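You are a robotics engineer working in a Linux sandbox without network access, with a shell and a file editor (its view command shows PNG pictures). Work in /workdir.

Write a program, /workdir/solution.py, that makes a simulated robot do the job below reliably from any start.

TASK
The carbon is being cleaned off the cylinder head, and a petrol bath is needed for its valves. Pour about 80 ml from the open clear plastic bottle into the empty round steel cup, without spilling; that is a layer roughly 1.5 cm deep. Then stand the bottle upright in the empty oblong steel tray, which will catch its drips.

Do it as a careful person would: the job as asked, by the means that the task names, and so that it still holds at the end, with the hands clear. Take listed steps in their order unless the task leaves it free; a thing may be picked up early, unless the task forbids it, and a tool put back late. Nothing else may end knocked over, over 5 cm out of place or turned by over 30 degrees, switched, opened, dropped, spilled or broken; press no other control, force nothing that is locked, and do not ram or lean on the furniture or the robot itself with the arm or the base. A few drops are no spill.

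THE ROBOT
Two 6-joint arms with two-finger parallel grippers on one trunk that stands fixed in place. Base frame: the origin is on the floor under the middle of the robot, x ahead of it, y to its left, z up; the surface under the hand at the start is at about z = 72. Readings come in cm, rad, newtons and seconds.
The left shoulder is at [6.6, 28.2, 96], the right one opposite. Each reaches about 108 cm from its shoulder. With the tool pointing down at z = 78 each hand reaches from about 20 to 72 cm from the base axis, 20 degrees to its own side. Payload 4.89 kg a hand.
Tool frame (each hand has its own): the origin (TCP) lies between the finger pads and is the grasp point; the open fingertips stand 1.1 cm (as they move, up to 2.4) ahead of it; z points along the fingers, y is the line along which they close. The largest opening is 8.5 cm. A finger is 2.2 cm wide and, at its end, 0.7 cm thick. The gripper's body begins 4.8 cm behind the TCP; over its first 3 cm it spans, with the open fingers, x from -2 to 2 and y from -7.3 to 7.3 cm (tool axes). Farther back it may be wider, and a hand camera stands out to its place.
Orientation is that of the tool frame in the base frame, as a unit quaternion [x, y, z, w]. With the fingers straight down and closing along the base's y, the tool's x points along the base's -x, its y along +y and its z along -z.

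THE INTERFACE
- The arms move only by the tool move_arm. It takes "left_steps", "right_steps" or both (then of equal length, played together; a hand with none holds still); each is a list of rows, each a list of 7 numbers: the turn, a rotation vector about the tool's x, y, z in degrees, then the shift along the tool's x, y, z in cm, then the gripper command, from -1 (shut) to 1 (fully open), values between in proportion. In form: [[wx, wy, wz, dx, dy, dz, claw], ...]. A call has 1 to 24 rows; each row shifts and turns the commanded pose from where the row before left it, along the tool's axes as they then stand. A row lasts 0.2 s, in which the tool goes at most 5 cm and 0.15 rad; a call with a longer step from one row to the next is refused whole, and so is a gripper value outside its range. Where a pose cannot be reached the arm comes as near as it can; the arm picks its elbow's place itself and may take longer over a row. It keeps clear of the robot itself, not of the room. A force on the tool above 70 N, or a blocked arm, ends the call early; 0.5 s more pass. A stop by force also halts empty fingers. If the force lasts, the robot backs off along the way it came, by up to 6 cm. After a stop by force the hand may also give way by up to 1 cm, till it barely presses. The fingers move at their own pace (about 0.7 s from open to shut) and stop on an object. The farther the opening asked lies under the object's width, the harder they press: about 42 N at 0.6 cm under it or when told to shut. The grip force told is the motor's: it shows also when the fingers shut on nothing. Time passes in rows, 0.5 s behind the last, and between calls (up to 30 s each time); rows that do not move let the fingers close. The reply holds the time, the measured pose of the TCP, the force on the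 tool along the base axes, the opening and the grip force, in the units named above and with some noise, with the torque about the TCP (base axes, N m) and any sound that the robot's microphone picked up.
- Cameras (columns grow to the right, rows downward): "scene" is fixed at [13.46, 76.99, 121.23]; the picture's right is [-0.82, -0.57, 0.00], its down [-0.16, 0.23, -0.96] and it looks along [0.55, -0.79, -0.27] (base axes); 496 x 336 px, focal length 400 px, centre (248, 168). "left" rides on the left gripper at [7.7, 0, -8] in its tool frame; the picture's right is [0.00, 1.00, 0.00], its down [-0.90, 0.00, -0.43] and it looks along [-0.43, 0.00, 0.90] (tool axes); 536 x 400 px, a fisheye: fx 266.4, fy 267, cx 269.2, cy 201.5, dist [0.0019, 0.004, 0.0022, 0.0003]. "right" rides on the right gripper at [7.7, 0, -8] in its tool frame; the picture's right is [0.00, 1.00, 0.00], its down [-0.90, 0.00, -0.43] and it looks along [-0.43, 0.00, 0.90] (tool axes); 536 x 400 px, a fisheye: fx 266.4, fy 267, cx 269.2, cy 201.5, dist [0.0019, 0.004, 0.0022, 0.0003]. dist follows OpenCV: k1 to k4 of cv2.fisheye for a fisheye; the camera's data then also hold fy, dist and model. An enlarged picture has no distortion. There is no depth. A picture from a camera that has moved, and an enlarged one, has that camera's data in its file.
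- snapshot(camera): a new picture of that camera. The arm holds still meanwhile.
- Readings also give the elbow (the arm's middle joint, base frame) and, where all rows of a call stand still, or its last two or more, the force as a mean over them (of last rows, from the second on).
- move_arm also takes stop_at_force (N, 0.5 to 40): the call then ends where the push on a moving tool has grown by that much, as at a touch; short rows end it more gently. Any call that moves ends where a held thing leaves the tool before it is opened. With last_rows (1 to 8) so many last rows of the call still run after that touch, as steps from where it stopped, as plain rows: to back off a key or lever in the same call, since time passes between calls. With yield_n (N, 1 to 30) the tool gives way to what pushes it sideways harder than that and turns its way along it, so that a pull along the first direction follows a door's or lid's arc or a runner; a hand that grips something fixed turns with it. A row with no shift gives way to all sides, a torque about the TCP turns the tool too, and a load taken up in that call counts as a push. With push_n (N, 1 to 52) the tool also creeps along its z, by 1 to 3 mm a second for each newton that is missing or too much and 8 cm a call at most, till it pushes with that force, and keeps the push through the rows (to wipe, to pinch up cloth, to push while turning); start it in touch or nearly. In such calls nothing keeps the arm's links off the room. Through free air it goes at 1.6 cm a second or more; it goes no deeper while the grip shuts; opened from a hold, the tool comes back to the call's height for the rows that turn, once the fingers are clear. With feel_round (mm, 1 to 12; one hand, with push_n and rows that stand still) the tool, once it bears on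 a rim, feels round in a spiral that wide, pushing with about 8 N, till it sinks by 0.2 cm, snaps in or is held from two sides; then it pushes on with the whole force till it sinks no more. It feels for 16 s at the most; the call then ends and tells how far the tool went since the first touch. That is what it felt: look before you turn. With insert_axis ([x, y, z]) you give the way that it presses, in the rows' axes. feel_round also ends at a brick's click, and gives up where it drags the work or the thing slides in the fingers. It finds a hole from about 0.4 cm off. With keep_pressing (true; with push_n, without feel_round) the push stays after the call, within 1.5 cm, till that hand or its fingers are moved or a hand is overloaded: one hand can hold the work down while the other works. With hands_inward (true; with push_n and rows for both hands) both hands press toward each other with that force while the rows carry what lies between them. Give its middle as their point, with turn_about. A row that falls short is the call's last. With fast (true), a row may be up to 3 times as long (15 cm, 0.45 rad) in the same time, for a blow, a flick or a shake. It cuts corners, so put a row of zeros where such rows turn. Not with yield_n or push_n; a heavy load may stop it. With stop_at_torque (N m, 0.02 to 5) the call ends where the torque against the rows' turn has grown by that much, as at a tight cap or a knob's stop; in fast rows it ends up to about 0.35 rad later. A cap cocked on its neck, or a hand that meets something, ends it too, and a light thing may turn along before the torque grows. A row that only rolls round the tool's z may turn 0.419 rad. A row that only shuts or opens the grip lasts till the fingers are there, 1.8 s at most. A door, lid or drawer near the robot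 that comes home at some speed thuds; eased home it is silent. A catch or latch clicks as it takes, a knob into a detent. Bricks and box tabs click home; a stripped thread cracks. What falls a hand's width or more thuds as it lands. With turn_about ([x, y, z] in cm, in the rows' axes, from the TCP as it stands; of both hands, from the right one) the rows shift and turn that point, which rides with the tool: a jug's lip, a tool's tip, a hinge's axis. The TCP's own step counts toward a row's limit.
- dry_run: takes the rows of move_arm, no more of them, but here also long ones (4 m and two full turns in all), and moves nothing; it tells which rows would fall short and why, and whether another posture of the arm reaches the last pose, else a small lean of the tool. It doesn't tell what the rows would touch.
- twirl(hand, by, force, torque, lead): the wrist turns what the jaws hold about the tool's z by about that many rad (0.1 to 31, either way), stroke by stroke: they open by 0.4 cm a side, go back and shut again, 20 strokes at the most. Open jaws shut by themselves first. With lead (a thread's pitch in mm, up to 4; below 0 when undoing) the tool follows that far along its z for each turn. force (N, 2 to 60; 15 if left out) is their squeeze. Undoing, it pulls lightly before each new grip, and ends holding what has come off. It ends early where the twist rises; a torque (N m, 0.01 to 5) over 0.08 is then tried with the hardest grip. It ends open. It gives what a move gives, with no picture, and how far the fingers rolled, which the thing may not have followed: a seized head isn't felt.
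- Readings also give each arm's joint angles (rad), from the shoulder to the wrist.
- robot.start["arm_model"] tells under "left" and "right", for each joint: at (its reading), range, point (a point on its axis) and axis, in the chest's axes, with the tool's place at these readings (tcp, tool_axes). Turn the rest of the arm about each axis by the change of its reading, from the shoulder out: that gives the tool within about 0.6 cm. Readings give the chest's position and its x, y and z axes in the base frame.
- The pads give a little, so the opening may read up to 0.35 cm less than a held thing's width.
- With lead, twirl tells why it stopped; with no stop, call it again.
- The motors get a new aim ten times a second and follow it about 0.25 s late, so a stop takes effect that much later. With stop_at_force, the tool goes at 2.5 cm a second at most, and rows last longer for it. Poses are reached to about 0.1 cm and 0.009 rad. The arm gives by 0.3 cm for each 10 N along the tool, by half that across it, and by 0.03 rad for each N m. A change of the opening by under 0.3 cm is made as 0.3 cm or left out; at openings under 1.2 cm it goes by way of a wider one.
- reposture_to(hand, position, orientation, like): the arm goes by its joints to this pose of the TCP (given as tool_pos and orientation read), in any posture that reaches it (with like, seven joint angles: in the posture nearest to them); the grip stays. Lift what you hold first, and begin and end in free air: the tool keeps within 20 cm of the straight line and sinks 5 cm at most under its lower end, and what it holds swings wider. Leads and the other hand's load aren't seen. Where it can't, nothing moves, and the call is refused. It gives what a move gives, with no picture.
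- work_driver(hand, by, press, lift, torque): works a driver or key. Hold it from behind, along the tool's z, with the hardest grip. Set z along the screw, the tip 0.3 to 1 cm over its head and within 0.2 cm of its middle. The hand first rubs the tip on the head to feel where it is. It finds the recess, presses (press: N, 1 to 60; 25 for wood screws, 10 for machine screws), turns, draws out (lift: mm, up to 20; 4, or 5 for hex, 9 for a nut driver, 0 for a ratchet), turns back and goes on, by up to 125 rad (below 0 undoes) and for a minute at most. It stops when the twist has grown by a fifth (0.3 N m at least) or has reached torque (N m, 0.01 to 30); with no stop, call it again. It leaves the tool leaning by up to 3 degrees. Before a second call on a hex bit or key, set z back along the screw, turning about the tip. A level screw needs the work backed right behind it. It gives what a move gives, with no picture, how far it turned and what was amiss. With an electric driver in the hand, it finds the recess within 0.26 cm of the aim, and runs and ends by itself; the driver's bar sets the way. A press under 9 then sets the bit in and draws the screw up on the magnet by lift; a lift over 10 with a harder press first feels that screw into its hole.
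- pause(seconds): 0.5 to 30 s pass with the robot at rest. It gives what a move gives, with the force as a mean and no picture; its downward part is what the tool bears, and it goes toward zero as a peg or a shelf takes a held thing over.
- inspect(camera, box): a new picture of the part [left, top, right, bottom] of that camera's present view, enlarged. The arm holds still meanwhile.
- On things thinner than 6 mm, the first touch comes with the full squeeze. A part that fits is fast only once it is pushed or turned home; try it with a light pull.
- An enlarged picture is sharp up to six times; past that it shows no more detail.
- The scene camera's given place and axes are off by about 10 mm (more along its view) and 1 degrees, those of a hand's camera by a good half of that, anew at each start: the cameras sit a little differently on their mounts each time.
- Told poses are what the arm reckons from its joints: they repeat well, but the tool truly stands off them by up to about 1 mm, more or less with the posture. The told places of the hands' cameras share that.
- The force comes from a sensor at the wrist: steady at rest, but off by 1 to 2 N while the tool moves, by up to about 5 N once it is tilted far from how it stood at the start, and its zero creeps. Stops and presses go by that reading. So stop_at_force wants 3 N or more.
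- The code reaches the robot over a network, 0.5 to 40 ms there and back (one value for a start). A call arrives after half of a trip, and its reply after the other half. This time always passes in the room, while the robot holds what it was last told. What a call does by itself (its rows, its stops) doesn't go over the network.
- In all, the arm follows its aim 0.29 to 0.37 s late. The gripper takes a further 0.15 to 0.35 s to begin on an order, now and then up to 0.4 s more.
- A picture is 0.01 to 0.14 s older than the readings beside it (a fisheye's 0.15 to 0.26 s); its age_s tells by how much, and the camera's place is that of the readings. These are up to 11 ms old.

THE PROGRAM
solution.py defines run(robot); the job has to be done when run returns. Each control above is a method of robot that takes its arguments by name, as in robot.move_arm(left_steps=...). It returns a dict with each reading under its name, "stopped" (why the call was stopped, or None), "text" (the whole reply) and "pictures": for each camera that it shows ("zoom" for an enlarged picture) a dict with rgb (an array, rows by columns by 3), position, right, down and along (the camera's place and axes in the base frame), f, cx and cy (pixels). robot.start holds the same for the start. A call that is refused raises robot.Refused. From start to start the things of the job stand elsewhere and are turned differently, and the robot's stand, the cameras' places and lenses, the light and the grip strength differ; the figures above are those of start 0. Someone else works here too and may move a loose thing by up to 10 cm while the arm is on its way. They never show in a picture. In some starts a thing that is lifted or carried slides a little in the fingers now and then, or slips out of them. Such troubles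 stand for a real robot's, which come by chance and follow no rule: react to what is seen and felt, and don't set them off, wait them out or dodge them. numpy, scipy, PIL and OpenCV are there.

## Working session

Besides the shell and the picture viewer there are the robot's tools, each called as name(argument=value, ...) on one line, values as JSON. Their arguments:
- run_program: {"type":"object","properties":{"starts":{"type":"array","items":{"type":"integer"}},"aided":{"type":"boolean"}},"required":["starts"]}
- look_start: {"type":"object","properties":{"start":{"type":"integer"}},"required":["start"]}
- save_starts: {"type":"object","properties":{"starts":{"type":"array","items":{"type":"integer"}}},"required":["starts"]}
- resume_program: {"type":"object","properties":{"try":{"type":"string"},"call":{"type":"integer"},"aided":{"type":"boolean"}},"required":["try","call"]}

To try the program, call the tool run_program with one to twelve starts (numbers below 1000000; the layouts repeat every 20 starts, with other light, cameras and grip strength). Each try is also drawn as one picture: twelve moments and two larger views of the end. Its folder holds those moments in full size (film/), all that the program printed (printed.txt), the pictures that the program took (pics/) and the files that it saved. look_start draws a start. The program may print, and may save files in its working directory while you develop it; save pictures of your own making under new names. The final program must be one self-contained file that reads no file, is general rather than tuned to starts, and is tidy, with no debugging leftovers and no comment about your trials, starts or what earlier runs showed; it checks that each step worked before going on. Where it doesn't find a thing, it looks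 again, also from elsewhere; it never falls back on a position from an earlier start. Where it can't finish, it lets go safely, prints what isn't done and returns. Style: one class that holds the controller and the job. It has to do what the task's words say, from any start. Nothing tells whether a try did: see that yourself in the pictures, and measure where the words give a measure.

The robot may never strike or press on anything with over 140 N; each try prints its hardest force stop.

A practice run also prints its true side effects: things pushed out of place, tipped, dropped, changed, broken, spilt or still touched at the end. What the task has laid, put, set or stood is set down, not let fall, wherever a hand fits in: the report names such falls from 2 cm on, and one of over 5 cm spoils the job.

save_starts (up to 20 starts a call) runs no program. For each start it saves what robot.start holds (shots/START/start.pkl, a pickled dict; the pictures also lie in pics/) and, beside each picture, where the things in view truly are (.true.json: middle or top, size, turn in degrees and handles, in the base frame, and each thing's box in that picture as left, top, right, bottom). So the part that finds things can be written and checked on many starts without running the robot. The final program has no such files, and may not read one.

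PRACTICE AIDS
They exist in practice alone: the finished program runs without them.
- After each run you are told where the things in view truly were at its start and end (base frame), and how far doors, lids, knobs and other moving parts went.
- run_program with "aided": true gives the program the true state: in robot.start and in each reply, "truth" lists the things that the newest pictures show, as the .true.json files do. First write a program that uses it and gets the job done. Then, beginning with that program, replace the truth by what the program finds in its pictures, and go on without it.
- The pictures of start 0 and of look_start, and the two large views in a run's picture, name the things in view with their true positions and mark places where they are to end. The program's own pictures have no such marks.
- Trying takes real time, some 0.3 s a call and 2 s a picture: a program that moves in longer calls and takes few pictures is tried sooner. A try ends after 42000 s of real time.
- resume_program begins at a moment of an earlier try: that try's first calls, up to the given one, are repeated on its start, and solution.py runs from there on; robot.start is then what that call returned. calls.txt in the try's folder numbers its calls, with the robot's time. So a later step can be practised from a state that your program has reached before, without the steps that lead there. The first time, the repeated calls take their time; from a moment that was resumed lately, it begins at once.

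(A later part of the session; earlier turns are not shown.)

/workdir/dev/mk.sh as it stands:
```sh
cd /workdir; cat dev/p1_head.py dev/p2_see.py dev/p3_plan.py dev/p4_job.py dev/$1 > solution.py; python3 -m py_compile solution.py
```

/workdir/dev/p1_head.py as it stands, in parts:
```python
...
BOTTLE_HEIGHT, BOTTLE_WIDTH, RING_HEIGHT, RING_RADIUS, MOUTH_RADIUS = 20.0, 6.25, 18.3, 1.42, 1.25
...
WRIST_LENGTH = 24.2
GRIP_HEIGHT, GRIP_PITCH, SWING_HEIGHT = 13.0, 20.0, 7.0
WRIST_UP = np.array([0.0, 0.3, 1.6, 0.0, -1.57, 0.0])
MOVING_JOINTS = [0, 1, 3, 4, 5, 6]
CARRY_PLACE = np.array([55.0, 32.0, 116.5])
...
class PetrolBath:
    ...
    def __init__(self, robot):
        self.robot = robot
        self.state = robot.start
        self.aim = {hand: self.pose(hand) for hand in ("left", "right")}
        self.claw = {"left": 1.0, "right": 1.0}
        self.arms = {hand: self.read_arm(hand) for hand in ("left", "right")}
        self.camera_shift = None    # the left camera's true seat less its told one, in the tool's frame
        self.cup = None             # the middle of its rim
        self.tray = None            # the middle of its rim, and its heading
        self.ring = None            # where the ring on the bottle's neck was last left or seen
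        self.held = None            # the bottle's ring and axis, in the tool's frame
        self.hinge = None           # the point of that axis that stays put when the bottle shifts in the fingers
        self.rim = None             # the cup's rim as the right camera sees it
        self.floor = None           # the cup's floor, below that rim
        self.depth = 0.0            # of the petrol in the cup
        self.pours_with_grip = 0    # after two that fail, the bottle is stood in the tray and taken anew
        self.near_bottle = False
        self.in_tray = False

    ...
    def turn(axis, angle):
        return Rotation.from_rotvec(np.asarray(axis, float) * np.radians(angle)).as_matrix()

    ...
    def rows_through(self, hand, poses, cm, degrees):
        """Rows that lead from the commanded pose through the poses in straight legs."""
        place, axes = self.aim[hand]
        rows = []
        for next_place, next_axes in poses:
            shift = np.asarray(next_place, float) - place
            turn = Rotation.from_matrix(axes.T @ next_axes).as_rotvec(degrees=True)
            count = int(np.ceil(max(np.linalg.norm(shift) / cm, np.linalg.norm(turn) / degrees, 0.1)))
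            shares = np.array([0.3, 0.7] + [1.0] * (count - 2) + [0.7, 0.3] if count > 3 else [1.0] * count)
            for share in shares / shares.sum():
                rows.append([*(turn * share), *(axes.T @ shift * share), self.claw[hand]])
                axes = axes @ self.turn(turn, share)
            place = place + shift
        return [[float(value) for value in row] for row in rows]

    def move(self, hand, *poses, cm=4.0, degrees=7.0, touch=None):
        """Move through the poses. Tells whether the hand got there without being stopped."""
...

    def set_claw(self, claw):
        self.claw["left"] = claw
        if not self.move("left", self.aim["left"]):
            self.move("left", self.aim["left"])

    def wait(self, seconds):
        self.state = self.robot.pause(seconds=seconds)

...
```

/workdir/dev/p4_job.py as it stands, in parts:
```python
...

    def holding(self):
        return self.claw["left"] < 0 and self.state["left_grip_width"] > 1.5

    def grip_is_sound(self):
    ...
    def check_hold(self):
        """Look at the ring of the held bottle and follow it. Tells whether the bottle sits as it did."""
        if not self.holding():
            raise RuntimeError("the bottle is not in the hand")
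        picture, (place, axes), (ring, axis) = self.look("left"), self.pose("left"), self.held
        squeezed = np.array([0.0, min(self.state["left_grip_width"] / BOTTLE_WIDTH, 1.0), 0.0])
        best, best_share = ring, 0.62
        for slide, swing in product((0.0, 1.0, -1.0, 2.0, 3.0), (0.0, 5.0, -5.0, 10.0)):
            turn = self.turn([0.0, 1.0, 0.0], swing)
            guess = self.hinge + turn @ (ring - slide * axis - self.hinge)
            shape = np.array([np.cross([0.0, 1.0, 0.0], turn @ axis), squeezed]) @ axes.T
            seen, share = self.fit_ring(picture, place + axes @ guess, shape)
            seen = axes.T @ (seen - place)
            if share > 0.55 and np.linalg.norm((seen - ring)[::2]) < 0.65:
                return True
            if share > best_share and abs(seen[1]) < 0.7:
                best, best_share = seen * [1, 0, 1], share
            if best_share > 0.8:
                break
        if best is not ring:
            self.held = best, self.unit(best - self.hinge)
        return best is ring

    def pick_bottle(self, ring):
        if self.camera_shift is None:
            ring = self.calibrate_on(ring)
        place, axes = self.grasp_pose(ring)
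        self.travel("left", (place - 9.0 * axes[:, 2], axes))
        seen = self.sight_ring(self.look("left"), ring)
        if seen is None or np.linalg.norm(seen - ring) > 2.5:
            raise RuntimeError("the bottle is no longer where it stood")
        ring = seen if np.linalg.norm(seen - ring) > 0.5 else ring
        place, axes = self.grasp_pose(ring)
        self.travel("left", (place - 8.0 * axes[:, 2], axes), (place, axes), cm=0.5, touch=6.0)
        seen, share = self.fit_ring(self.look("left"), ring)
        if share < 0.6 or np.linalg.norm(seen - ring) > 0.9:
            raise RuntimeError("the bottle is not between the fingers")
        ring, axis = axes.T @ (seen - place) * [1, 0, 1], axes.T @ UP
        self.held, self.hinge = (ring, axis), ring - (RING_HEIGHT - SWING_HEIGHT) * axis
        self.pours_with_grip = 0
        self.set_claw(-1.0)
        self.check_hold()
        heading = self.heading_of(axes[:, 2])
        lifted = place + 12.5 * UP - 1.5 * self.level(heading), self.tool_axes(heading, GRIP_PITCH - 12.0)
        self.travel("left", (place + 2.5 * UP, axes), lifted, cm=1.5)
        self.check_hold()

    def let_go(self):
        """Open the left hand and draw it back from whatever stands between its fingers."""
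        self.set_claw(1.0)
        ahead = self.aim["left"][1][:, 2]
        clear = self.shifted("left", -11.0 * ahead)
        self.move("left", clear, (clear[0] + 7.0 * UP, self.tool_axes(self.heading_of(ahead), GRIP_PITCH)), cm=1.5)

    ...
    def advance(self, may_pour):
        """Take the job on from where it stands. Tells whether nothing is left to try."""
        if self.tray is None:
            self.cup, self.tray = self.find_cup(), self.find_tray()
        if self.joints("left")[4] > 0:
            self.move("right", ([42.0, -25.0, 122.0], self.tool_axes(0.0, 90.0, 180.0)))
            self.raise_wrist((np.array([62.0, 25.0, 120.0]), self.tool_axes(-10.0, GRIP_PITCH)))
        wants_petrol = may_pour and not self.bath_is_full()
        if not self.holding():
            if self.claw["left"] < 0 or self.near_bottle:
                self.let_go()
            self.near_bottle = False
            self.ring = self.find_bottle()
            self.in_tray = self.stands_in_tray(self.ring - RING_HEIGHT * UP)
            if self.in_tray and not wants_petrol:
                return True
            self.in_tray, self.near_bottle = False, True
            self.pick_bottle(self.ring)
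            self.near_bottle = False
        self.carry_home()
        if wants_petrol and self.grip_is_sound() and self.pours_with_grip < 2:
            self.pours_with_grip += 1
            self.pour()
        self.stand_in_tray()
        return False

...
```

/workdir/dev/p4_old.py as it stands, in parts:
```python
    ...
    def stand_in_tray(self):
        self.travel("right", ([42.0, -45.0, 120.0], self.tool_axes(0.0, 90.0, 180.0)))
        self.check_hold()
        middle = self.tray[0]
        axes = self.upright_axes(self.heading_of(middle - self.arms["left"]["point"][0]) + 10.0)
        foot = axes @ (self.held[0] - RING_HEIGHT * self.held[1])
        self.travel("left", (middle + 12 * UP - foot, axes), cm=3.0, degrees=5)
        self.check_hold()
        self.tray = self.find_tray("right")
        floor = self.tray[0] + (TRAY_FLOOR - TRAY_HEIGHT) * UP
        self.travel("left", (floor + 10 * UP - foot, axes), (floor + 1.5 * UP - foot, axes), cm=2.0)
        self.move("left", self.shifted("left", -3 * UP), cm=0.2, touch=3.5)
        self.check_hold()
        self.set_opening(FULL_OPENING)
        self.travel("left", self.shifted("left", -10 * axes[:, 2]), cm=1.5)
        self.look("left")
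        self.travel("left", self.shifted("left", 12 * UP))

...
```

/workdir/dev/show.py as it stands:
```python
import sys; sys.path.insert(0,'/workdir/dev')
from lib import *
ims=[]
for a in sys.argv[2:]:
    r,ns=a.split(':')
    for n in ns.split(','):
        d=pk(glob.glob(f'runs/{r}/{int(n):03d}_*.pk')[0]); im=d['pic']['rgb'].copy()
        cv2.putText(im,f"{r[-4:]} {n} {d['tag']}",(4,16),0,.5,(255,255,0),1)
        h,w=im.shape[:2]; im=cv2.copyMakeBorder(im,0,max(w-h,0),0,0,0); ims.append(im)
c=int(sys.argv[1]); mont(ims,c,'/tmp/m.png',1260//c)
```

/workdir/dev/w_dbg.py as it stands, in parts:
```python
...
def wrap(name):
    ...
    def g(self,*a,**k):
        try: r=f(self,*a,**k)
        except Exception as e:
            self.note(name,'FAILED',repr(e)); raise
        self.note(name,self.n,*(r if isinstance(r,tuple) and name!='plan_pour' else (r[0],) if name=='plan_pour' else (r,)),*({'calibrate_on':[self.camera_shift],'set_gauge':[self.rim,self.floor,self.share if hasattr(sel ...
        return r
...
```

run_program(starts=[46,47,50,51,52,53,54,55,56,57])

```text
start 46: the program ran to its end; ended at 117 s after 146 calls; force stops 0; side effects: none; picture: runs/011_start46/film.png
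truly, at the start (base frame, cm): petrol bottle middle [96.6, 21.1, 101.0], turned -90.0 degrees; steel rinsing cup middle [66.7, 17.9, 75.8], turned -62.0 degrees; wash tray top [51.0, -11.0, 72.3], turned -88.0 degrees; narrow oily rag middle [81.7, -15.4, 90.1], its own corners [[74.1, -16.5, 88.7], [81.2, -23.1, 89.6], [88.7, -14.7, 92.1], [81.3, -8.1, 91.6]], 76% lying open; small rag middle [79.8, -25.3, 89.8], its own corners [[73.7, -22.3, 89.1], [75.9, -29.7, 87.7], [85.9, -28.4, 90.9], [84.0, -20.5, 90.1]], 79% lying open; cylinder head middle [85.0, 18.3, 96.0], turned -90.0 degrees; T-handle scraper middle [83.2, 4.9, 91.4], turned 177.0 degrees; cream-handled pick middle [83.5, 2.3, 91.3], turned -6.0 degrees; bottle cap middle [50.0, 33.0, 72.8], turned -90.0 degrees; large intake valve middle [45.9, 43.0, 72.8], turned -90.0 degrees; small exhaust valve middle [45.9, 49.0, 72.7], turned -90.0 degrees; steel wash tray middle [51.0, -11.0, 74.1], turned -90.0 degrees
truly, at the end (base frame, cm): petrol bottle middle [52.4, -12.6, 82.4], turned -115.0 degrees; steel rinsing cup middle [66.7, 17.9, 75.8], turned -62.0 degrees; wash tray top [51.0, -11.0, 72.3], turned -89.0 degrees; steel wash tray middle [51.0, -11.0, 74.1], turned -90.0 degrees; T-handle scraper middle [83.2, 4.9, 91.4], turned 177.0 degrees; cream-handled pick middle [83.5, 2.3, 91.3], turned -6.0 degrees; narrow oily rag middle [81.7, -15.4, 90.1], its own corners [[74.1, -16.5, 88.7], [81.2, -23.1, 89.6], [88.7, -14.7, 92.1], [81.3, -8.1, 91.6]], 76% lying open
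The cup holds about 77 ml, 1.40 cm deep.
The bottle stands in the tray.

start 47: the program ran to its end; ended at 121 s after 150 calls; force stops 0; side effects: none; picture: runs/011_start47/film.png
truly, at the start (base frame, cm): petrol bottle middle [96.6, 16.1, 101.0], turned -90.0 degrees; steel rinsing cup middle [66.9, 15.2, 75.8], turned 91.0 degrees; wash tray top [51.0, -16.0, 72.3], turned -88.0 degrees; cylinder head middle [85.0, 13.3, 96.0], turned -90.0 degrees; T-handle scraper middle [83.2, -0.1, 91.4], turned 177.0 degrees; bottle cap middle [50.0, 28.0, 72.8], turned -90.0 degrees
truly, at the end (base frame, cm): petrol bottle middle [50.1, -17.3, 82.4], turned -118.0 degrees; steel rinsing cup middle [66.9, 15.2, 75.8], turned 91.0 degrees; wash tray top [51.0, -16.0, 72.3], turned -89.0 degrees; steel wash tray middle [51.0, -16.0, 74.1], turned -90.0 degrees; T-handle scraper middle [83.2, -0.1, 91.4], turned 177.0 degrees; cream-handled pick middle [83.5, -2.7, 91.3], turned -6.0 degrees
truly, parts that move: scooter wheel turns from 0 (shut) to 360 (open) degrees: 0 at the start, 0 to 0 on the way, 0 at the end
The cup holds about 77 ml, 1.40 cm deep.
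The bottle stands in the tray.

start 50: the program ran to its end; ended at 123 s after 154 calls; force stops 0; side effects: none; picture: runs/011_start50/film.png
truly, at the start (base frame, cm): petrol bottle middle [91.6, 16.1, 101.0], turned -90.0 degrees; steel rinsing cup middle [35.8, 7.4, 75.8], turned 129.0 degrees; wash tray top [46.0, -16.0, 72.3], turned -89.0 degrees; cylinder head middle [80.0, 13.3, 96.0], turned -90.0 degrees; T-handle scraper middle [78.2, -0.1, 91.4], turned 177.0 degrees; cream-handled pick middle [78.5, -2.7, 91.3], turned -6.0 degrees
truly, at the end (base frame, cm): petrol bottle middle [47.3, -16.8, 82.4], turned -120.0 degrees; steel rinsing cup middle [35.8, 7.4, 75.8], turned 129.0 degrees; wash tray top [46.0, -16.0, 72.3], turned -89.0 degrees; T-handle scraper middle [78.2, -0.1, 91.4], turned 177.0 degrees; steel wash tray middle [46.0, -16.0, 74.1], turned -90.0 degrees; cream-handled pick middle [78.5, -2.7, 91.3], turned -6.0 degrees; narrow oily rag middle [76.7, -20.4, 90.1], its own corners [[69.1, -21.5, 88.7], [76.2, -28.1, 89.6], [83.7, -19.7, 92.1], [76.3, -13.1, 91.6]], 76% lying open
The cup holds about 82 ml, 1.48 cm deep.
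The bottle stands in the tray.

start 51: the program ran to its end; ended at 121 s after 149 calls; force stops 0; side effects: none; picture: runs/011_start51/film.png
truly, at the start (base frame, cm): petrol bottle middle [91.6, 16.1, 101.0], turned -90.0 degrees; steel rinsing cup middle [45.0, 16.2, 75.8], turned -177.0 degrees; wash tray top [46.0, -16.0, 72.3], turned -89.0 degrees; cylinder head middle [80.0, 13.3, 96.0], turned -90.0 degrees; bottle cap middle [45.0, 28.0, 72.8], turned -90.0 degrees; large intake valve middle [40.9, 38.0, 72.8], turned -90.0 degrees; small exhaust valve middle [40.9, 44.0, 72.7], turned -90.0 degrees
truly, at the end (base frame, cm): petrol bottle middle [45.9, -15.1, 82.4], turned -119.0 degrees; steel rinsing cup middle [45.0, 16.2, 75.8], turned -177.0 degrees; wash tray top [46.0, -16.0, 72.3], turned -89.0 degrees; T-handle scraper middle [78.2, -0.1, 91.4], turned 177.0 degrees; steel wash tray middle [46.0, -16.0, 74.1], turned -90.0 degrees; cream-handled pick middle [78.5, -2.7, 91.3], turned -6.0 degrees
The cup holds about 86 ml, 1.56 cm deep.
The bottle stands in the tray.

start 52: the program ran to its end; ended at 123 s after 143 calls; force stops 0; side effects: none; picture: runs/011_start52/film.png
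truly, at the start (base frame, cm): petrol bottle middle [96.6, 16.1, 101.0], turned -90.0 degrees; steel rinsing cup middle [37.4, 20.2, 75.8], turned 141.0 degrees; wash tray top [51.0, -16.0, 72.3], turned -88.0 degrees; cylinder head middle [85.0, 13.3, 96.0], turned -90.0 degrees
truly, at the end (base frame, cm): petrol bottle middle [52.0, -16.9, 82.4], turned -116.0 degrees; steel rinsing cup middle [37.4, 20.2, 75.8], turned 141.0 degrees; wash tray top [51.0, -16.0, 72.3], turned -89.0 degrees; T-handle scraper middle [83.2, -0.1, 91.4], turned 177.0 degrees; steel wash tray middle [51.0, -16.0, 74.1], turned -90.0 degrees; cream-handled pick middle [83.5, -2.7, 91.3], turned -6.0 degrees; narrow oily rag middle [81.7, -20.4, 90.1], its own corners [[74.1, -21.5, 88.7], [81.2, -28.1, 89.6], [88.7, -19.7, 92.1], [81.3, -13.1, 91.6]], 76% lying open
The cup holds about 83 ml, 1.50 cm deep.
The bottle stands in the tray.

start 53: the program ran to its end; ended at 109 s after 132 calls; force stops 0; side effects: none; picture: runs/011_start53/film.png
truly, at the start (base frame, cm): petrol bottle middle [96.6, 16.1, 101.0], turned -90.0 degrees; steel rinsing cup middle [63.3, 7.4, 75.8], turned 178.0 degrees; wash tray top [51.0, -16.0, 72.3], turned -88.0 degrees
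truly, at the end (base frame, cm): petrol bottle middle [51.7, -18.1, 82.4], turned -117.0 degrees; steel rinsing cup middle [63.3, 7.4, 75.8], turned 178.0 degrees; wash tray top [51.0, -16.0, 72.3], turned -88.0 degrees; steel wash tray middle [51.0, -16.0, 74.1], turned -90.0 degrees; T-handle scraper middle [83.2, -0.1, 91.4], turned 177.0 degrees; cream-handled pick middle [83.5, -2.7, 91.3], turned -6.0 degrees; narrow oily rag middle [81.7, -20.4, 90.1], its own corners [[74.1, -21.5, 88.7], [81.2, -28.1, 89.6], [88.7, -19.7, 92.1], [81.3, -13.1, 91.6]], 76% lying open
The cup holds about 77 ml, 1.40 cm deep.
The bottle stands in the tray.

start 54: the program ran to its end; ended at 117 s after 141 calls; force stops 0; side effects: none; picture: runs/011_start54/film.png
truly, at the start (base frame, cm): petrol bottle middle [91.6, 16.1, 101.0], turned -90.0 degrees; steel rinsing cup middle [49.7, 0.9, 75.8], turned 80.0 degrees; wash tray top [46.0, -16.0, 72.3], turned -89.0 degrees; cylinder head middle [80.0, 13.3, 96.0], turned -90.0 degrees; T-handle scraper middle [78.2, -0.1, 91.4], turned 177.0 degrees; narrow oily rag middle [76.7, -20.4, 90.1], its own corners [[69.1, -21.5, 88.7], [76.2, -28.1, 89.6], [83.7, -19.7, 92.1], [76.3, -13.1, 91.6]], 76% lying open; small rag middle [74.8, -30.4, 89.8], its own corners [[68.7, -27.3, 89.1], [70.9, -34.7, 87.7], [80.9, -33.4, 90.9], [79.0, -25.5, 90.1]], 79% lying open; cream-handled pick middle [78.5, -2.7, 91.3], turned -6.0 degrees; low wooden stool middle [83.2, 9.3, 81.5], turned -90.0 degrees; large oily rag middle [88.0, -23.9, 93.0], its own corners [[80.7, -33.1, 89.7], [91.8, -34.9, 89.6], [100.3, -13.8, 92.7], [78.6, -18.8, 90.6]], 29% lying open; bottle cap middle [45.0, 28.0, 72.8], turned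 -90.0 degrees
truly, at the end (base frame, cm): petrol bottle middle [46.2, -16.4, 82.4], turned -121.0 degrees; steel rinsing cup middle [49.7, 0.9, 75.8], turned 80.0 degrees; wash tray top [46.0, -16.0, 72.3], turned -89.0 degrees; T-handle scraper middle [78.2, -0.1, 91.4], turned 177.0 degrees; steel wash tray middle [46.0, -16.0, 74.1], turned -90.0 degrees; cream-handled pick middle [78.5, -2.7, 91.3], turned -6.0 degrees; narrow oily rag middle [76.7, -20.4, 90.1], its own corners [[69.1, -21.5, 88.7], [76.2, -28.1, 89.6], [83.7, -19.7, 92.1], [76.3, -13.1, 91.6]], 76% lying open
The cup holds about 74 ml, 1.34 cm deep.
The bottle stands in the tray.

start 55: the program ran to its end; ended at 114 s after 137 calls; force stops 0; side effects: petrol bottle broken; picture: runs/011_start55/film.png
truly, at the start (base frame, cm): petrol bottle middle [91.6, 16.1, 101.0], turned -90.0 degrees; steel rinsing cup middle [46.6, 12.3, 75.8], turned 76.0 degrees; wash tray top [46.0, -16.0, 72.3], turned -89.0 degrees; cylinder head middle [80.0, 13.3, 96.0], turned -90.0 degrees; scooter wheel middle [73.5, 66.2, 92.7], turned to 0.0 degrees (shut 0.0, open 360.0); T-handle scraper middle [78.2, -0.1, 91.4], turned 177.0 degrees
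truly, at the end (base frame, cm): petrol bottle middle [46.3, -17.5, 82.4], turned -121.0 degrees; steel rinsing cup middle [46.6, 12.3, 75.8], turned 76.0 degrees; wash tray top [46.0, -16.0, 72.3], turned -89.0 degrees; steel wash tray middle [46.0, -16.0, 74.1], turned -90.0 degrees; T-handle scraper middle [78.2, -0.1, 91.4], turned 177.0 degrees; cream-handled pick middle [78.5, -2.7, 91.3], turned -6.0 degrees; narrow oily rag middle [76.7, -20.4, 90.1], its own corners [[69.1, -21.5, 88.7], [76.2, -28.1, 89.6], [83.7, -19.7, 92.1], [76.3, -13.1, 91.6]], 76% lying open
truly, parts that move: scooter wheel turns from 0 (shut) to 360 (open) degrees: 0 at the start, 0 to 0 on the way, 0 at the end
The cup holds about 80 ml, 1.44 cm deep.
The bottle stands in the tray.

start 56: the program ran to its end; ended at 117 s after 144 calls; force stops 0; side effects: none; picture: runs/011_start56/film.png
truly, at the start (base frame, cm): petrol bottle middle [96.6, 16.1, 101.0], turned -90.0 degrees; steel rinsing cup middle [62.2, 27.0, 75.8], turned 169.0 degrees; wash tray top [51.0, -16.0, 72.3], turned -89.0 degrees; T-handle scraper middle [83.2, -0.1, 91.4], turned 177.0 degrees; narrow oily rag middle [81.7, -20.4, 90.1], its own corners [[74.1, -21.5, 88.7], [81.2, -28.1, 89.6], [88.7, -19.7, 92.1], [81.3, -13.1, 91.6]], 76% lying open; cream-handled pick middle [83.5, -2.7, 91.3], turned -6.0 degrees; small rag middle [79.8, -30.4, 89.8], its own corners [[73.7, -27.3, 89.1], [75.9, -34.7, 87.7], [85.9, -33.4, 90.9], [84.0, -25.5, 90.1]], 79% lying open; steel wash tray middle [51.0, -16.0, 74.1], turned -90.0 degrees
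truly, at the end (base frame, cm): petrol bottle middle [50.0, -17.1, 82.4], turned -119.0 degrees; steel rinsing cup middle [62.2, 27.0, 75.8], turned 169.0 degrees; wash tray top [51.0, -16.0, 72.3], turned -89.0 degrees; steel wash tray middle [51.0, -16.0, 74.1], turned -90.0 degrees; T-handle scraper middle [83.2, -0.1, 91.4], turned 177.0 degrees; cream-handled pick middle [83.5, -2.7, 91.3], turned -6.0 degrees
truly, parts that move: scooter wheel turns from 0 (shut) to 360 (open) degrees: 0 at the start, 0 to 0 on the way, 0 at the end
The cup holds about 89 ml, 1.62 cm deep.
The bottle stands in the tray.

start 57: the program ran to its end; ended at 108 s after 128 calls; force stops 0; side effects: none; picture: runs/011_start57/film.png
truly, at the start (base frame, cm): petrol bottle middle [96.6, 16.1, 101.0], turned -90.0 degrees; steel rinsing cup middle [62.0, 1.4, 75.8], turned -124.0 degrees; wash tray top [51.0, -16.0, 72.3], turned -89.0 degrees; cylinder head middle [85.0, 13.3, 96.0], turned -90.0 degrees
truly, at the end (base frame, cm): petrol bottle middle [51.5, -16.8, 82.4], turned -117.0 degrees; steel rinsing cup middle [62.0, 1.4, 75.8], turned -124.0 degrees; wash tray top [51.0, -16.0, 72.3], turned -89.0 degrees; steel wash tray middle [51.0, -16.0, 74.1], turned -90.0 degrees; T-handle scraper middle [83.2, -0.1, 91.4], turned 177.0 degrees; cream-handled pick middle [83.5, -2.7, 91.3], turned -6.0 degrees; narrow oily rag middle [81.7, -20.4, 90.1], its own corners [[74.1, -21.5, 88.7], [81.2, -28.1, 89.6], [88.7, -19.7, 92.1], [81.3, -13.1, 91.6]], 76% lying open
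The cup holds about 81 ml, 1.46 cm deep.
The bottle stands in the tray.
```

```bash
cd /workdir; for r in runs/011*; do echo $r $(grep -h check_hold $r/log.txt | awk '{print $NF}' | uniq | tr '\n' ' ') $(grep -c "check_hold.*False" $r/log.txt) $(grep calibrate_on $r/log.txt); done; grep -n "" runs/011_start55/calls.txt | sed -n 22,40p | cut -c1-220; grep -v "gauge" runs/011_start55/log.txt | sed -n 12,24p; python3 dev/show.py 3 011_start55:11,12,13,14,15,17
```

```text
runs/011_start46 5.52 1 21.3 calibrate_on 9 [ 96.62 21.1 109.15] [ 0.83 0.09 -0.11]
runs/011_start47 5.32 0 20.2 calibrate_on 9 [ 96.66 15.94 109.18] [-0.04 0.35 0.07]
runs/011_start50 5.59 5.57 1 20.0 calibrate_on 9 [ 91.62 16.02 109.22] [ 0.31 0.05 -0.1 ]
runs/011_start51 5.58 0 20.5 calibrate_on 9 [ 91.62 16.04 109.28] [-0.54 0.18 0.67]
runs/011_start52 5.53 0 20.7 calibrate_on 9 [ 96.56 16.13 109.24] [-0.87 -0.16 -0.12]
runs/011_start53 5.6 0 19.9 calibrate_on 9 [ 96.53 16.09 109.23] [-0.42 -0.47 -0.4 ]
runs/011_start54 5.54 5.51 1 20.6 calibrate_on 9 [ 91.62 16.14 109.15] [0.05 0.34 0.67]
runs/011_start55 5.17 1 20.6 calibrate_on 9 [ 91.61 16.12 109.24] [-0.74 -0.09 0.33]
runs/011_start56 5.55 1 21.4 calibrate_on 9 [ 96.62 16.08 109.22] [-0.5 0.33 -0.01]
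runs/011_start57 5.33 5.27 5.33 1 20.2 calibrate_on 9 [ 96.75 16.01 109.3 ] [-0.1 0.12 0.62]
22:22 29.2 s snapshot
23:23 32.1 s move_arm
24:24 32.1 s snapshot
25:25 36.0 s move_arm
26:26 36.0 s snapshot
27:27 36.0 s snapshot
28:28 41.6 s move_arm
29:29 45.6 s move_arm
30:30 45.6 s snapshot
31:31 45.7 s snapshot
32:32 45.7 s inspect
33:33 49.4 s move_arm
34:34 49.4 s snapshot
35:35 51.5 s move_arm
36:36 51.5 s inspect
37:37 51.6 s snapshot
38:38 52.5 s move_arm
39:39 52.5 s inspect
40:40 52.5 s snapshot
  27.3    ring 11 0.83 [ 4.88  0.01 -1.73]
  29.2    ring 12 0.93 [ 4.95  0.07 -1.64]
  29.2 check_hold 12 True 5.17
  32.1    ring 13 1.0 [ 4.91  0.09 -1.7 ]
  32.1 check_hold 13 True 5.17
  32.1 pick_bottle 13 None
  36.0    ring 14 0.89 [ 4.9   0.1  -1.71]
  36.0 check_hold 14 True 5.17
  36.0 find_cup 15 [46.6 11.6 79.5]
  36.0 plan_pour 15 (np.float64(-115.0), 50.0)
  45.6    ring 16 0.9 [ 4.73  0.04 -1.96]
  45.6 check_hold 16 True 5.17
  45.6 line_up 17 -115.0 50.0
```

View /tmp/m.png

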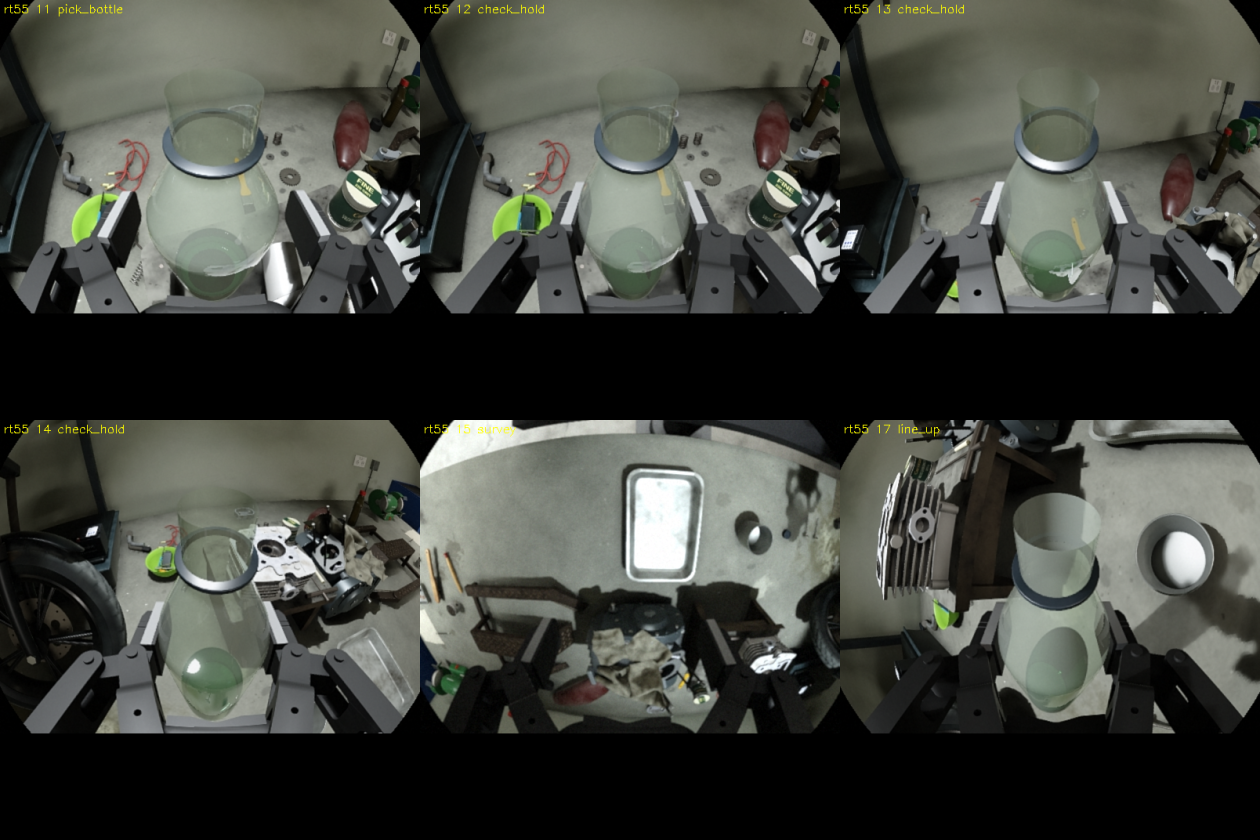

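```bash
cd /workdir; grep -oh "w[0-9.]*,[0-9]*" runs/00[78]*/printed.txt | sort | tr '\n' ' '; echo; for r in runs/00[2-6]*; do echo $r; grep -i "grip\|width\|claw" $r/printed.txt $r/log.txt 2>/dev/null | head -4 | cut -c1-200; done; grep -n "claw\|CLAW" dev/p4_old.py dev/base.py | head
```

```text
w5.5,24 w5.5,24 w5.5,27 w5.5,27 w5.5,27 w5.5,27 w5.5,27 w5.5,27 w5.5,27 w5.5,28 w5.5,28 w5.5,30 w5.5,34 w5.5,35 w5.6,21 w5.6,21 w5.6,21 w5.6,21 w5.6,21 w5.6,21 w5.6,22 w5.6,22 w5.6,22 w5.6,22 w5.6,22 w5.6,22 w5.6,24 w5.6,25 w5.6,25 w5.6,25 w5.6,27 w5.6,28 w5.6,28 w5.6,28 w5.6,28 w5.6,29 w5.6,29 w5.6,29 w5.6,29 w5.6,29 w5.6,29 w5.6,29 w5.6,29 w5.6,30 w5.6,30 w5.6,30 w5.6,30 w5.6,30 w5.6,30 w5.6,30 w5.6,30 w5.6,31 w5.6,33 w5.6,36 
runs/002_start0
runs/002_start0/printed.txt:left_grip_width: 8.52
runs/002_start0/printed.txt:left_gripper_force: 0.2
runs/002_start0/printed.txt:right_grip_width: 8.52
runs/002_start0/printed.txt:right_gripper_force: 0.0
runs/003_start0
runs/004_start0
runs/004_start6
runs/005_start0
runs/005_start6
runs/006_start14
runs/006_start3
dev/base.py:12:        s.r=robot; s.last=robot.start; s.claw={'left':1.,'right':1.}; s.log=[]
dev/base.py:23:                rows.append([*map(float,np.degrees(w/n)),*map(float,R.T@d),s.claw[h]]); R=R@dR
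dev/base.py:34:        s.claw[h]=c; s.last=s.r.move_arm(**{h+'_steps':[[0,0,0,0,0,0,c]]}); return s.last
```

```bash
cd /workdir; grep -n -i -B2 -A6 "grip" dev/p4_old.py | head -60; for r in runs/008*; do echo $r $(grep -oh "w[0-9.]*,[0-9]*" $r/printed.txt); done; ls runs/008_start25 | grep -v pk; ls runs/011_start55 | grep -v pk
```

```text
3-    def grasp_pose(self, ring):
4-        heading = self.heading_of(ring - self.arms["left"]["point"][0])
5:        return ring - (RING_HEIGHT - GRIP_HEIGHT) * UP, self.tool_axes(heading, GRIP_PITCH)
6-
7-    def pick_bottle(self):
8-        ring = self.find_bottle()
9-        place, axes = self.grasp_pose(ring)
10-        ring = self.locate_bottle(ring)
11-        place, axes = self.grasp_pose(ring)
--
14-        self.travel("left", (place, axes), cm=0.5, touch=6)
15-        self.bottle_stays(ring)
16:        self.set_opening(GRIP_OPENING)
17-        self.check_hold()
18-        heading = self.heading_of(axes[:, 2])
19-        self.travel("left", (place + 2.5 * UP, axes),
20-                    (place + 12.5 * UP - 1.5 * self.level(heading), self.tool_axes(heading, 8.0)), cm=1.5)
21-        self.check_hold()
22-
--
93-        self.tray = self.find_tray("right")
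94-        self.travel("right", ([42.0, -25.0, 122.0], self.tool_axes(0.0, 90.0, 180.0)))
95:        self.raise_wrist((np.array([62.0, 25.0, 120.0]), self.tool_axes(-10.0, GRIP_PITCH)))
96-        self.pick_bottle()
97-        self.pour()
98-        self.stand_in_tray()
runs/008_start25 w5.6,36
runs/008_start27 w5.6,25
runs/008_start28 w5.5,24
runs/008_start29 w5.6,27
runs/008_start30 w5.6,24
runs/008_start31 w5.5,24
runs/008_start32 w5.5,30
runs/008_start33 w5.5,34
runs/008_start35 w5.6,33
runs/008_start36 w5.6,25
runs/008_start37 w5.6,29
runs/008_start38 w5.6,28
calls.txt
film
film.png
log.txt
pics
printed.txt
solution.py
calls.txt
film
film.png
log.txt
pics
printed.txt
solution.py
```

```bash
cd /workdir; grep -n "GRIP_OPENING\|def set_opening" -A1 runs/00[3-8]_start{0,6,3,20,25}/solution.py 2>/dev/null | grep -i "= \|claw" | cut -c1-200; grep -n "def set_opening" -A6 runs/008_start25/solution.py; for r in runs/00[5-7]*; do echo $r $(grep -oh "w[0-9.]*,[0-9]*" $r/printed.txt| tr '\n' ' '); done
```

```text
runs/006_start3/solution.py:26:GRIP_HEIGHT, GRIP_PITCH, GRIP_OPENING = 12.8, 20.0, 4.8
runs/006_start3/solution.py-27-WRIST_UP = np.array([0.0, 0.3, 1.6, 0.0, -1.57, 0.0])
runs/006_start3/solution.py-183-        self.claw["left"] = 2 * opening / FULL_OPENING - 1
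runs/007_start20/solution.py:26:GRIP_HEIGHT, GRIP_PITCH, GRIP_OPENING = 12.8, 20.0, 4.8
runs/007_start20/solution.py-27-WRIST_UP = np.array([0.0, 0.3, 1.6, 0.0, -1.57, 0.0])
runs/007_start20/solution.py-183-        self.claw["left"] = 2 * opening / FULL_OPENING - 1
runs/007_start25/solution.py:26:GRIP_HEIGHT, GRIP_PITCH, GRIP_OPENING = 12.8, 20.0, 4.8
runs/007_start25/solution.py-27-WRIST_UP = np.array([0.0, 0.3, 1.6, 0.0, -1.57, 0.0])
runs/007_start25/solution.py-183-        self.claw["left"] = 2 * opening / FULL_OPENING - 1
runs/008_start25/solution.py:26:GRIP_HEIGHT, GRIP_PITCH, GRIP_OPENING = 12.8, 20.0, 4.8
runs/008_start25/solution.py-27-WRIST_UP = np.array([0.0, 0.3, 1.6, 0.0, -1.57, 0.0])
runs/008_start25/solution.py-183-        self.claw["left"] = 2 * opening / FULL_OPENING - 1
182:    def set_opening(self, opening):
183-        self.claw["left"] = 2 * opening / FULL_OPENING - 1
184-        self.move("left", self.aim["left"])
185-
186-    def wait(self, seconds):
187-        self.state = self.robot.pause(seconds=seconds)
188-
runs/005_start0
runs/005_start6
runs/006_start14 w5.5,30 w5.5,29 w5.5,29 w5.5,29 w5.5,29 w5.6,28 w5.6,28 w5.6,28 w5.6,29
runs/006_start3 w5.4,22 w5.4,23 w5.4,23 w5.4,23 w5.4,23 w5.4,22 w5.4,22 w5.5,22 w5.5,22
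runs/007_start20 w5.6,30 w5.6,29 w5.6,29 w5.6,29 w5.6,30 w5.6,29 w5.6,28 w5.6,28 w5.6,28
runs/007_start21 w5.6,22 w5.6,22 w5.6,22 w5.6,22 w5.6,22 w5.6,21 w5.6,21 w5.6,21 w5.6,22 w5.6,21 w5.6,21 w5.6,21
runs/007_start22 w5.5,27 w5.5,27 w5.5,27 w5.5,28 w5.5,28 w5.5,27 w5.5,27 w5.5,27 w5.5,27
runs/007_start24 w5.6,30 w5.6,31 w5.6,30 w5.6,30 w5.6,30 w5.6,30 w5.6,29 w5.6,30 w5.6,29 w5.6,29
runs/007_start25 w5.5,35
runs/007_start27 w5.6,25
```

```bash
cd /workdir; sed -n 18,22p runs/011_start55/calls.txt; sed -n 18,22p runs/011_start53/calls.txt; cat > solution.py <<'E'
def run(robot):
    out=[]
    for o in (6.6,6.2,5.85,5.5,5.15,4.8):
        r=robot.move_arm(left_steps=[[0,0,0,0,0,0,2*o/8.5-1]]); r=robot.pause(seconds=1.0)
        out.append((o,r['left_grip_width'],r['left_gripper_force']))
    print(out)
E
```

```text
18 22.1 s snapshot
19 27.3 s move_arm
20 27.3 s snapshot
21 29.2 s move_arm
22 29.2 s snapshot
18 21.2 s snapshot
19 26.4 s move_arm
20 26.4 s snapshot
21 28.4 s move_arm
22 28.4 s snapshot
```

resume_program(try="011_start55", call=20)

```text
start 55: the program ran to its end; ended at 44 s after 12 calls; force stops 0; side effects: petrol bottle is still touched; picture: runs/012_start55/film.png
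truly, at the start (base frame, cm): petrol bottle middle [91.6, 16.1, 101.0], turned -90.0 degrees; steel rinsing cup middle [46.6, 12.3, 75.8], turned 76.0 degrees; wash tray top [46.0, -16.0, 72.3], turned -89.0 degrees; cylinder head middle [80.0, 13.3, 96.0], turned -90.0 degrees; scooter wheel middle [73.5, 66.2, 92.7], turned to 0.0 degrees (shut 0.0, open 360.0); T-handle scraper middle [78.2, -0.1, 91.4], turned 177.0 degrees
truly, at the end (base frame, cm): petrol bottle middle [91.8, 16.1, 101.0], turned -91.0 degrees; steel rinsing cup middle [46.6, 12.3, 75.8], turned 76.0 degrees; wash tray top [46.0, -16.0, 72.3], turned -89.0 degrees; cylinder head middle [80.0, 13.3, 96.0], turned -90.0 degrees; paste tin lid middle [92.1, -2.2, 96.9], turned -90.0 degrees; grinding paste tin middle [92.1, -2.2, 93.9], turned -90.0 degrees; low wooden stool middle [83.2, 9.3, 81.5], turned -90.0 degrees; T-handle scraper middle [78.2, -0.1, 91.4], turned 177.0 degrees; long coil spring middle [99.9, 27.7, 72.8], turned -127.0 degrees; steel pin middle [104.3, 27.6, 72.2], turned -57.0 degrees; spring hook middle [107.8, 32.8, 75.4], turned -115.0 degrees; green plastic bowl middle [109.2, 34.5, 74.8], turned -90.0 degrees; orange fuel filter middle [106.9, 35.9, 73.3], turned -51.0 degrees; black ignition unit middle [111.8, 33.4, 74.9], turned -111.0 degrees; yellow cleaning brush middle [113.5, 1.1, 72.4], turned 170.0 degrees; small blue screwdriver middle [112.9, 35.5, 75.4], turned -99.0 degrees
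truly, parts that move: scooter wheel turns from 0 (shut) to 360 (open) degrees: 0 at the start, 0 to 0 on the way, 0 at the end
[(6.6, 6.63, 0.1), (6.2, 6.23, 0.2), (5.85, 5.97, 4.4), (5.5, 5.79, 11.5), (5.15, 5.64, 19.4), (4.8, 5.47, 21.7)]
```

```bash
cd /workdir; for r in runs/011*; do echo $r; python3 - $r <<'E'
import sys,re
L=open(sys.argv[1]+'/log.txt').read().splitlines(); out=[];last=None;prev=None
for i,l in enumerate(L):
    w=l.split()
    if w[1]=='ring': last=(w[3],re.findall(r'-?\d+\.\d*',l[l.index('['):]))
    elif w[1]=='check_hold':
        v=(float(last[1][0]),float(last[1][2]))
        if prev is None or abs(v[1]-prev[1])>.25 or w[3]=='False': out.append(f"{w[0]}s:{v[0]:.1f},{v[1]:.1f}({last[0]}){'F' if w[3]=='False' else ''}"); prev=v
    elif w[1] in('pick_bottle','line_up','tip','pour','let_go'): out.append(w[1].upper()[:4])
print('  ',' '.join(out))
E
done
```

```text
runs/011_start46
   30.3s:5.1,-1.7(0.9) 33.2s:5.0,-2.2(0.99) PICK LINE 56.5s:4.9,-2.0(0.82) TIP POUR 93.3s:4.9,-2.3(0.82) 98.6s:5.0,-2.8(0.83)F LET_
runs/011_start47
   28.5s:4.9,-1.6(0.97) PICK LINE TIP TIP POUR 106.0s:4.6,-1.9(0.93) LET_
runs/011_start50
   28.6s:5.2,-1.6(0.9) PICK LINE TIP POUR 101.4s:5.3,-3.2(0.82)F LET_
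runs/011_start51
   29.4s:5.1,-1.6(0.93) PICK LINE TIP POUR LET_
runs/011_start52
   29.3s:4.9,-1.7(0.92) PICK LINE TIP TIP POUR LET_
runs/011_start53
   28.4s:4.9,-1.9(0.92) PICK 43.8s:5.1,-2.2(0.68) LINE 58.1s:5.0,-1.9(0.68) TIP POUR LET_
runs/011_start54
   29.2s:4.9,-1.6(0.96) PICK 36.1s:4.5,-2.0(0.97) 45.4s:3.3,-2.7(0.99)F LINE TIP POUR LET_
runs/011_start55
   29.2s:5.0,-1.6(0.93) PICK 45.6s:4.7,-2.0(0.9) LINE TIP POUR 89.7s:4.7,-2.3(0.92) 94.8s:4.7,-2.5(0.85)F 98.5s:4.6,-2.2(0.96) LET_
runs/011_start56
   30.1s:5.1,-1.6(0.96) PICK LINE 55.1s:4.9,-1.3(0.83) TIP POUR 91.5s:5.0,-2.0(0.94) 97.7s:5.0,-2.6(0.81)F 101.6s:4.8,-2.3(0.9) LET_
runs/011_start57
   28.9s:5.1,-1.8(0.94) PICK LINE 69.3s:5.2,-2.1(0.78) TIP POUR 88.5s:4.8,-3.3(0.88)F LET_
```

```bash
cd /workdir; cat > solution.py <<'E'
def run(robot):
    out=[]
    for o in (6.2,5.5,5.15,4.8,4.4,4.0,3.0,0.0):
        r=robot.move_arm(left_steps=[[0,0,0,0,0,0,2*o/8.5-1]]); r=robot.pause(seconds=1.0)
        out.append((o,r['left_grip_width'],r['left_gripper_force']))
    print(out)
E
```

```text
(no output)
```

resume_program(try="011_start55", call=20)

```text
start 55: the program ran to its end; ended at 49 s after 16 calls; force stops 0; side effects: petrol bottle is still touched; picture: runs/013_start55/film.png
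truly, at the start (base frame, cm): petrol bottle middle [91.6, 16.1, 101.0], turned -90.0 degrees; steel rinsing cup middle [46.6, 12.3, 75.8], turned 76.0 degrees; wash tray top [46.0, -16.0, 72.3], turned -89.0 degrees; cylinder head middle [80.0, 13.3, 96.0], turned -90.0 degrees; scooter wheel middle [73.5, 66.2, 92.7], turned to 0.0 degrees (shut 0.0, open 360.0); T-handle scraper middle [78.2, -0.1, 91.4], turned 177.0 degrees
truly, at the end (base frame, cm): petrol bottle middle [91.7, 16.1, 101.0], turned -91.0 degrees; steel rinsing cup middle [46.6, 12.3, 75.8], turned 76.0 degrees; wash tray top [46.0, -16.0, 72.3], turned -89.0 degrees; cylinder head middle [80.0, 13.3, 96.0], turned -90.0 degrees; paste tin lid middle [92.1, -2.2, 96.9], turned -90.0 degrees; grinding paste tin middle [92.1, -2.2, 93.9], turned -90.0 degrees; low wooden stool middle [83.2, 9.3, 81.5], turned -90.0 degrees; T-handle scraper middle [78.2, -0.1, 91.4], turned 177.0 degrees; long coil spring middle [99.9, 27.7, 72.8], turned -127.0 degrees; steel pin middle [104.3, 27.6, 72.2], turned -57.0 degrees; spring hook middle [107.8, 32.8, 75.4], turned -115.0 degrees; green plastic bowl middle [109.2, 34.5, 74.8], turned -90.0 degrees; orange fuel filter middle [106.9, 35.9, 73.3], turned -51.0 degrees; black ignition unit middle [111.8, 33.4, 74.9], turned -111.0 degrees; yellow cleaning brush middle [113.5, 1.1, 72.4], turned 170.0 degrees; small blue screwdriver middle [112.9, 35.5, 75.4], turned -99.0 degrees
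truly, parts that move: scooter wheel turns from 0 (shut) to 360 (open) degrees: 0 at the start, 0 to 0 on the way, 0 at the end
[(6.2, 6.23, 0.0), (5.5, 5.79, 9.8), (5.15, 5.64, 19.4), (4.8, 5.43, 22.4), (4.4, 5.28, 30.1), (4.0, 5.28, 30.2), (3.0, 5.28, 29.4), (0.0, 5.28, 29.6)]
```

```bash
cd /workdir; python3 - <<'E'
p=open('dev/p1_head.py').read()
p=p.replace("GRIP_HEIGHT, GRIP_PITCH, SWING_HEIGHT = 13.0, 20.0, 7.0\n","GRIP_HEIGHT, GRIP_PITCH, SWING_HEIGHT = 13.0, 20.0, 7.0\nFULL_OPENING, GRIP_OPENING, SAFE_SQUEEZE = 8.5, 4.8, 0.7\n")
p=p.replace('''self.claw = {"left": 1.0, "right": 1.0}''','''self.opening = {"left": FULL_OPENING, "right": FULL_OPENING}''')
p=p.replace("*(axes.T @ shift * share), self.claw[hand]])","*(axes.T @ shift * share), 2 * self.opening[hand] / FULL_OPENING - 1])")
p=p.replace('''    def set_claw(self, claw):
        self.claw["left"] = claw
        if not self.move("left", self.aim["left"]):
            self.move("left", self.aim["left"])
''','''    def set_opening(self, *openings):
        """Bring the left fingers to each of these openings in turn."""
        for opening in openings:
            self.opening["left"] = opening
            if not self.move("left", self.aim["left"]):
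                self.move("left", self.aim["left"])
''')
open('dev/p1_head.py','w').write(p)
p=open('dev/p4_job.py').read()
p=p.replace('''    def holding(self):
        return self.claw["left"] < 0 and self.state["left_grip_width"] > 1.5
''','''    def gripping(self):
        return self.opening["left"] < FULL_OPENING

    def holding(self):
        return self.gripping() and self.state["left_grip_width"] > max(self.opening["left"] + 0.15, 1.5)

    def close_on_bottle(self):
        """Close by steps, and no farther than the thin wall bears."""
        self.set_opening(BOTTLE_WIDTH, GRIP_OPENING + 0.7, GRIP_OPENING)
        self.wait(0.5)
        if self.state["left_grip_width"] > BOTTLE_WIDTH - SAFE_SQUEEZE:
            self.set_opening(GRIP_OPENING - 0.4, 0.0)
''')
p=p.replace('''            raise RuntimeError("the bottle is not in the hand")
''','''            raise RuntimeError("the bottle is not in the hand")
        if self.state["left_grip_width"] < self.opening["left"] + 0.4:
            self.set_opening(self.opening["left"] - 0.4)
''')
p=p.replace("        self.set_claw(-1.0)\n","        self.close_on_bottle()\n").replace("self.set_claw(1.0)","self.set_opening(FULL_OPENING)").replace('self.claw["left"] < 0 or','self.gripping() or')
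open('dev/p4_job.py','w').write(p)
E
grep -n claw dev/p[1-4]_[hspj]*.py; sed -i "s/'check_hold':\[self.state\['left_grip_width'\]\]/'check_hold':[self.state['left_gripper_force'],self.opening['left'],self.state['left_grip_width']]/" dev/w_dbg.py; sh dev/mk.sh w_dbg.py
cat > dev/holds.py <<'E'
import sys,re,glob
for r in sorted(glob.glob(sys.argv[1])):
    L=open(r+'/log.txt').read().splitlines(); out=[];last=None;prev=None;pw=None
    for i,l in enumerate(L):
        w=l.split()
        if w[1]=='ring': last=(w[3],re.findall(r'-?\d+\.\d*',l[l.index('['):]))
        elif w[1]=='check_hold' and w[2]!='FAILED':
            v=(float(last[1][0]),float(last[1][2]))
            if pw is None or abs(float(w[-1])-pw)>.1: pw=float(w[-1]); out.append(f"<{w[-3]}N {w[-2]} {w[-1]}>")
            if prev is None or abs(v[1]-prev[1])>.4 or w[3]=='False': out.append(f"{w[0]}s:{v[0]:.1f},{v[1]:.1f}({last[0]}){'F' if w[3]=='False' else ''}"); prev=v
        elif w[1] in('pick_bottle','line_up','tip','pour','let_go'): out.append(w[1].upper()[:4])
    print(r[-3:],' '.join(out))
E
```

```text
(no output)
```

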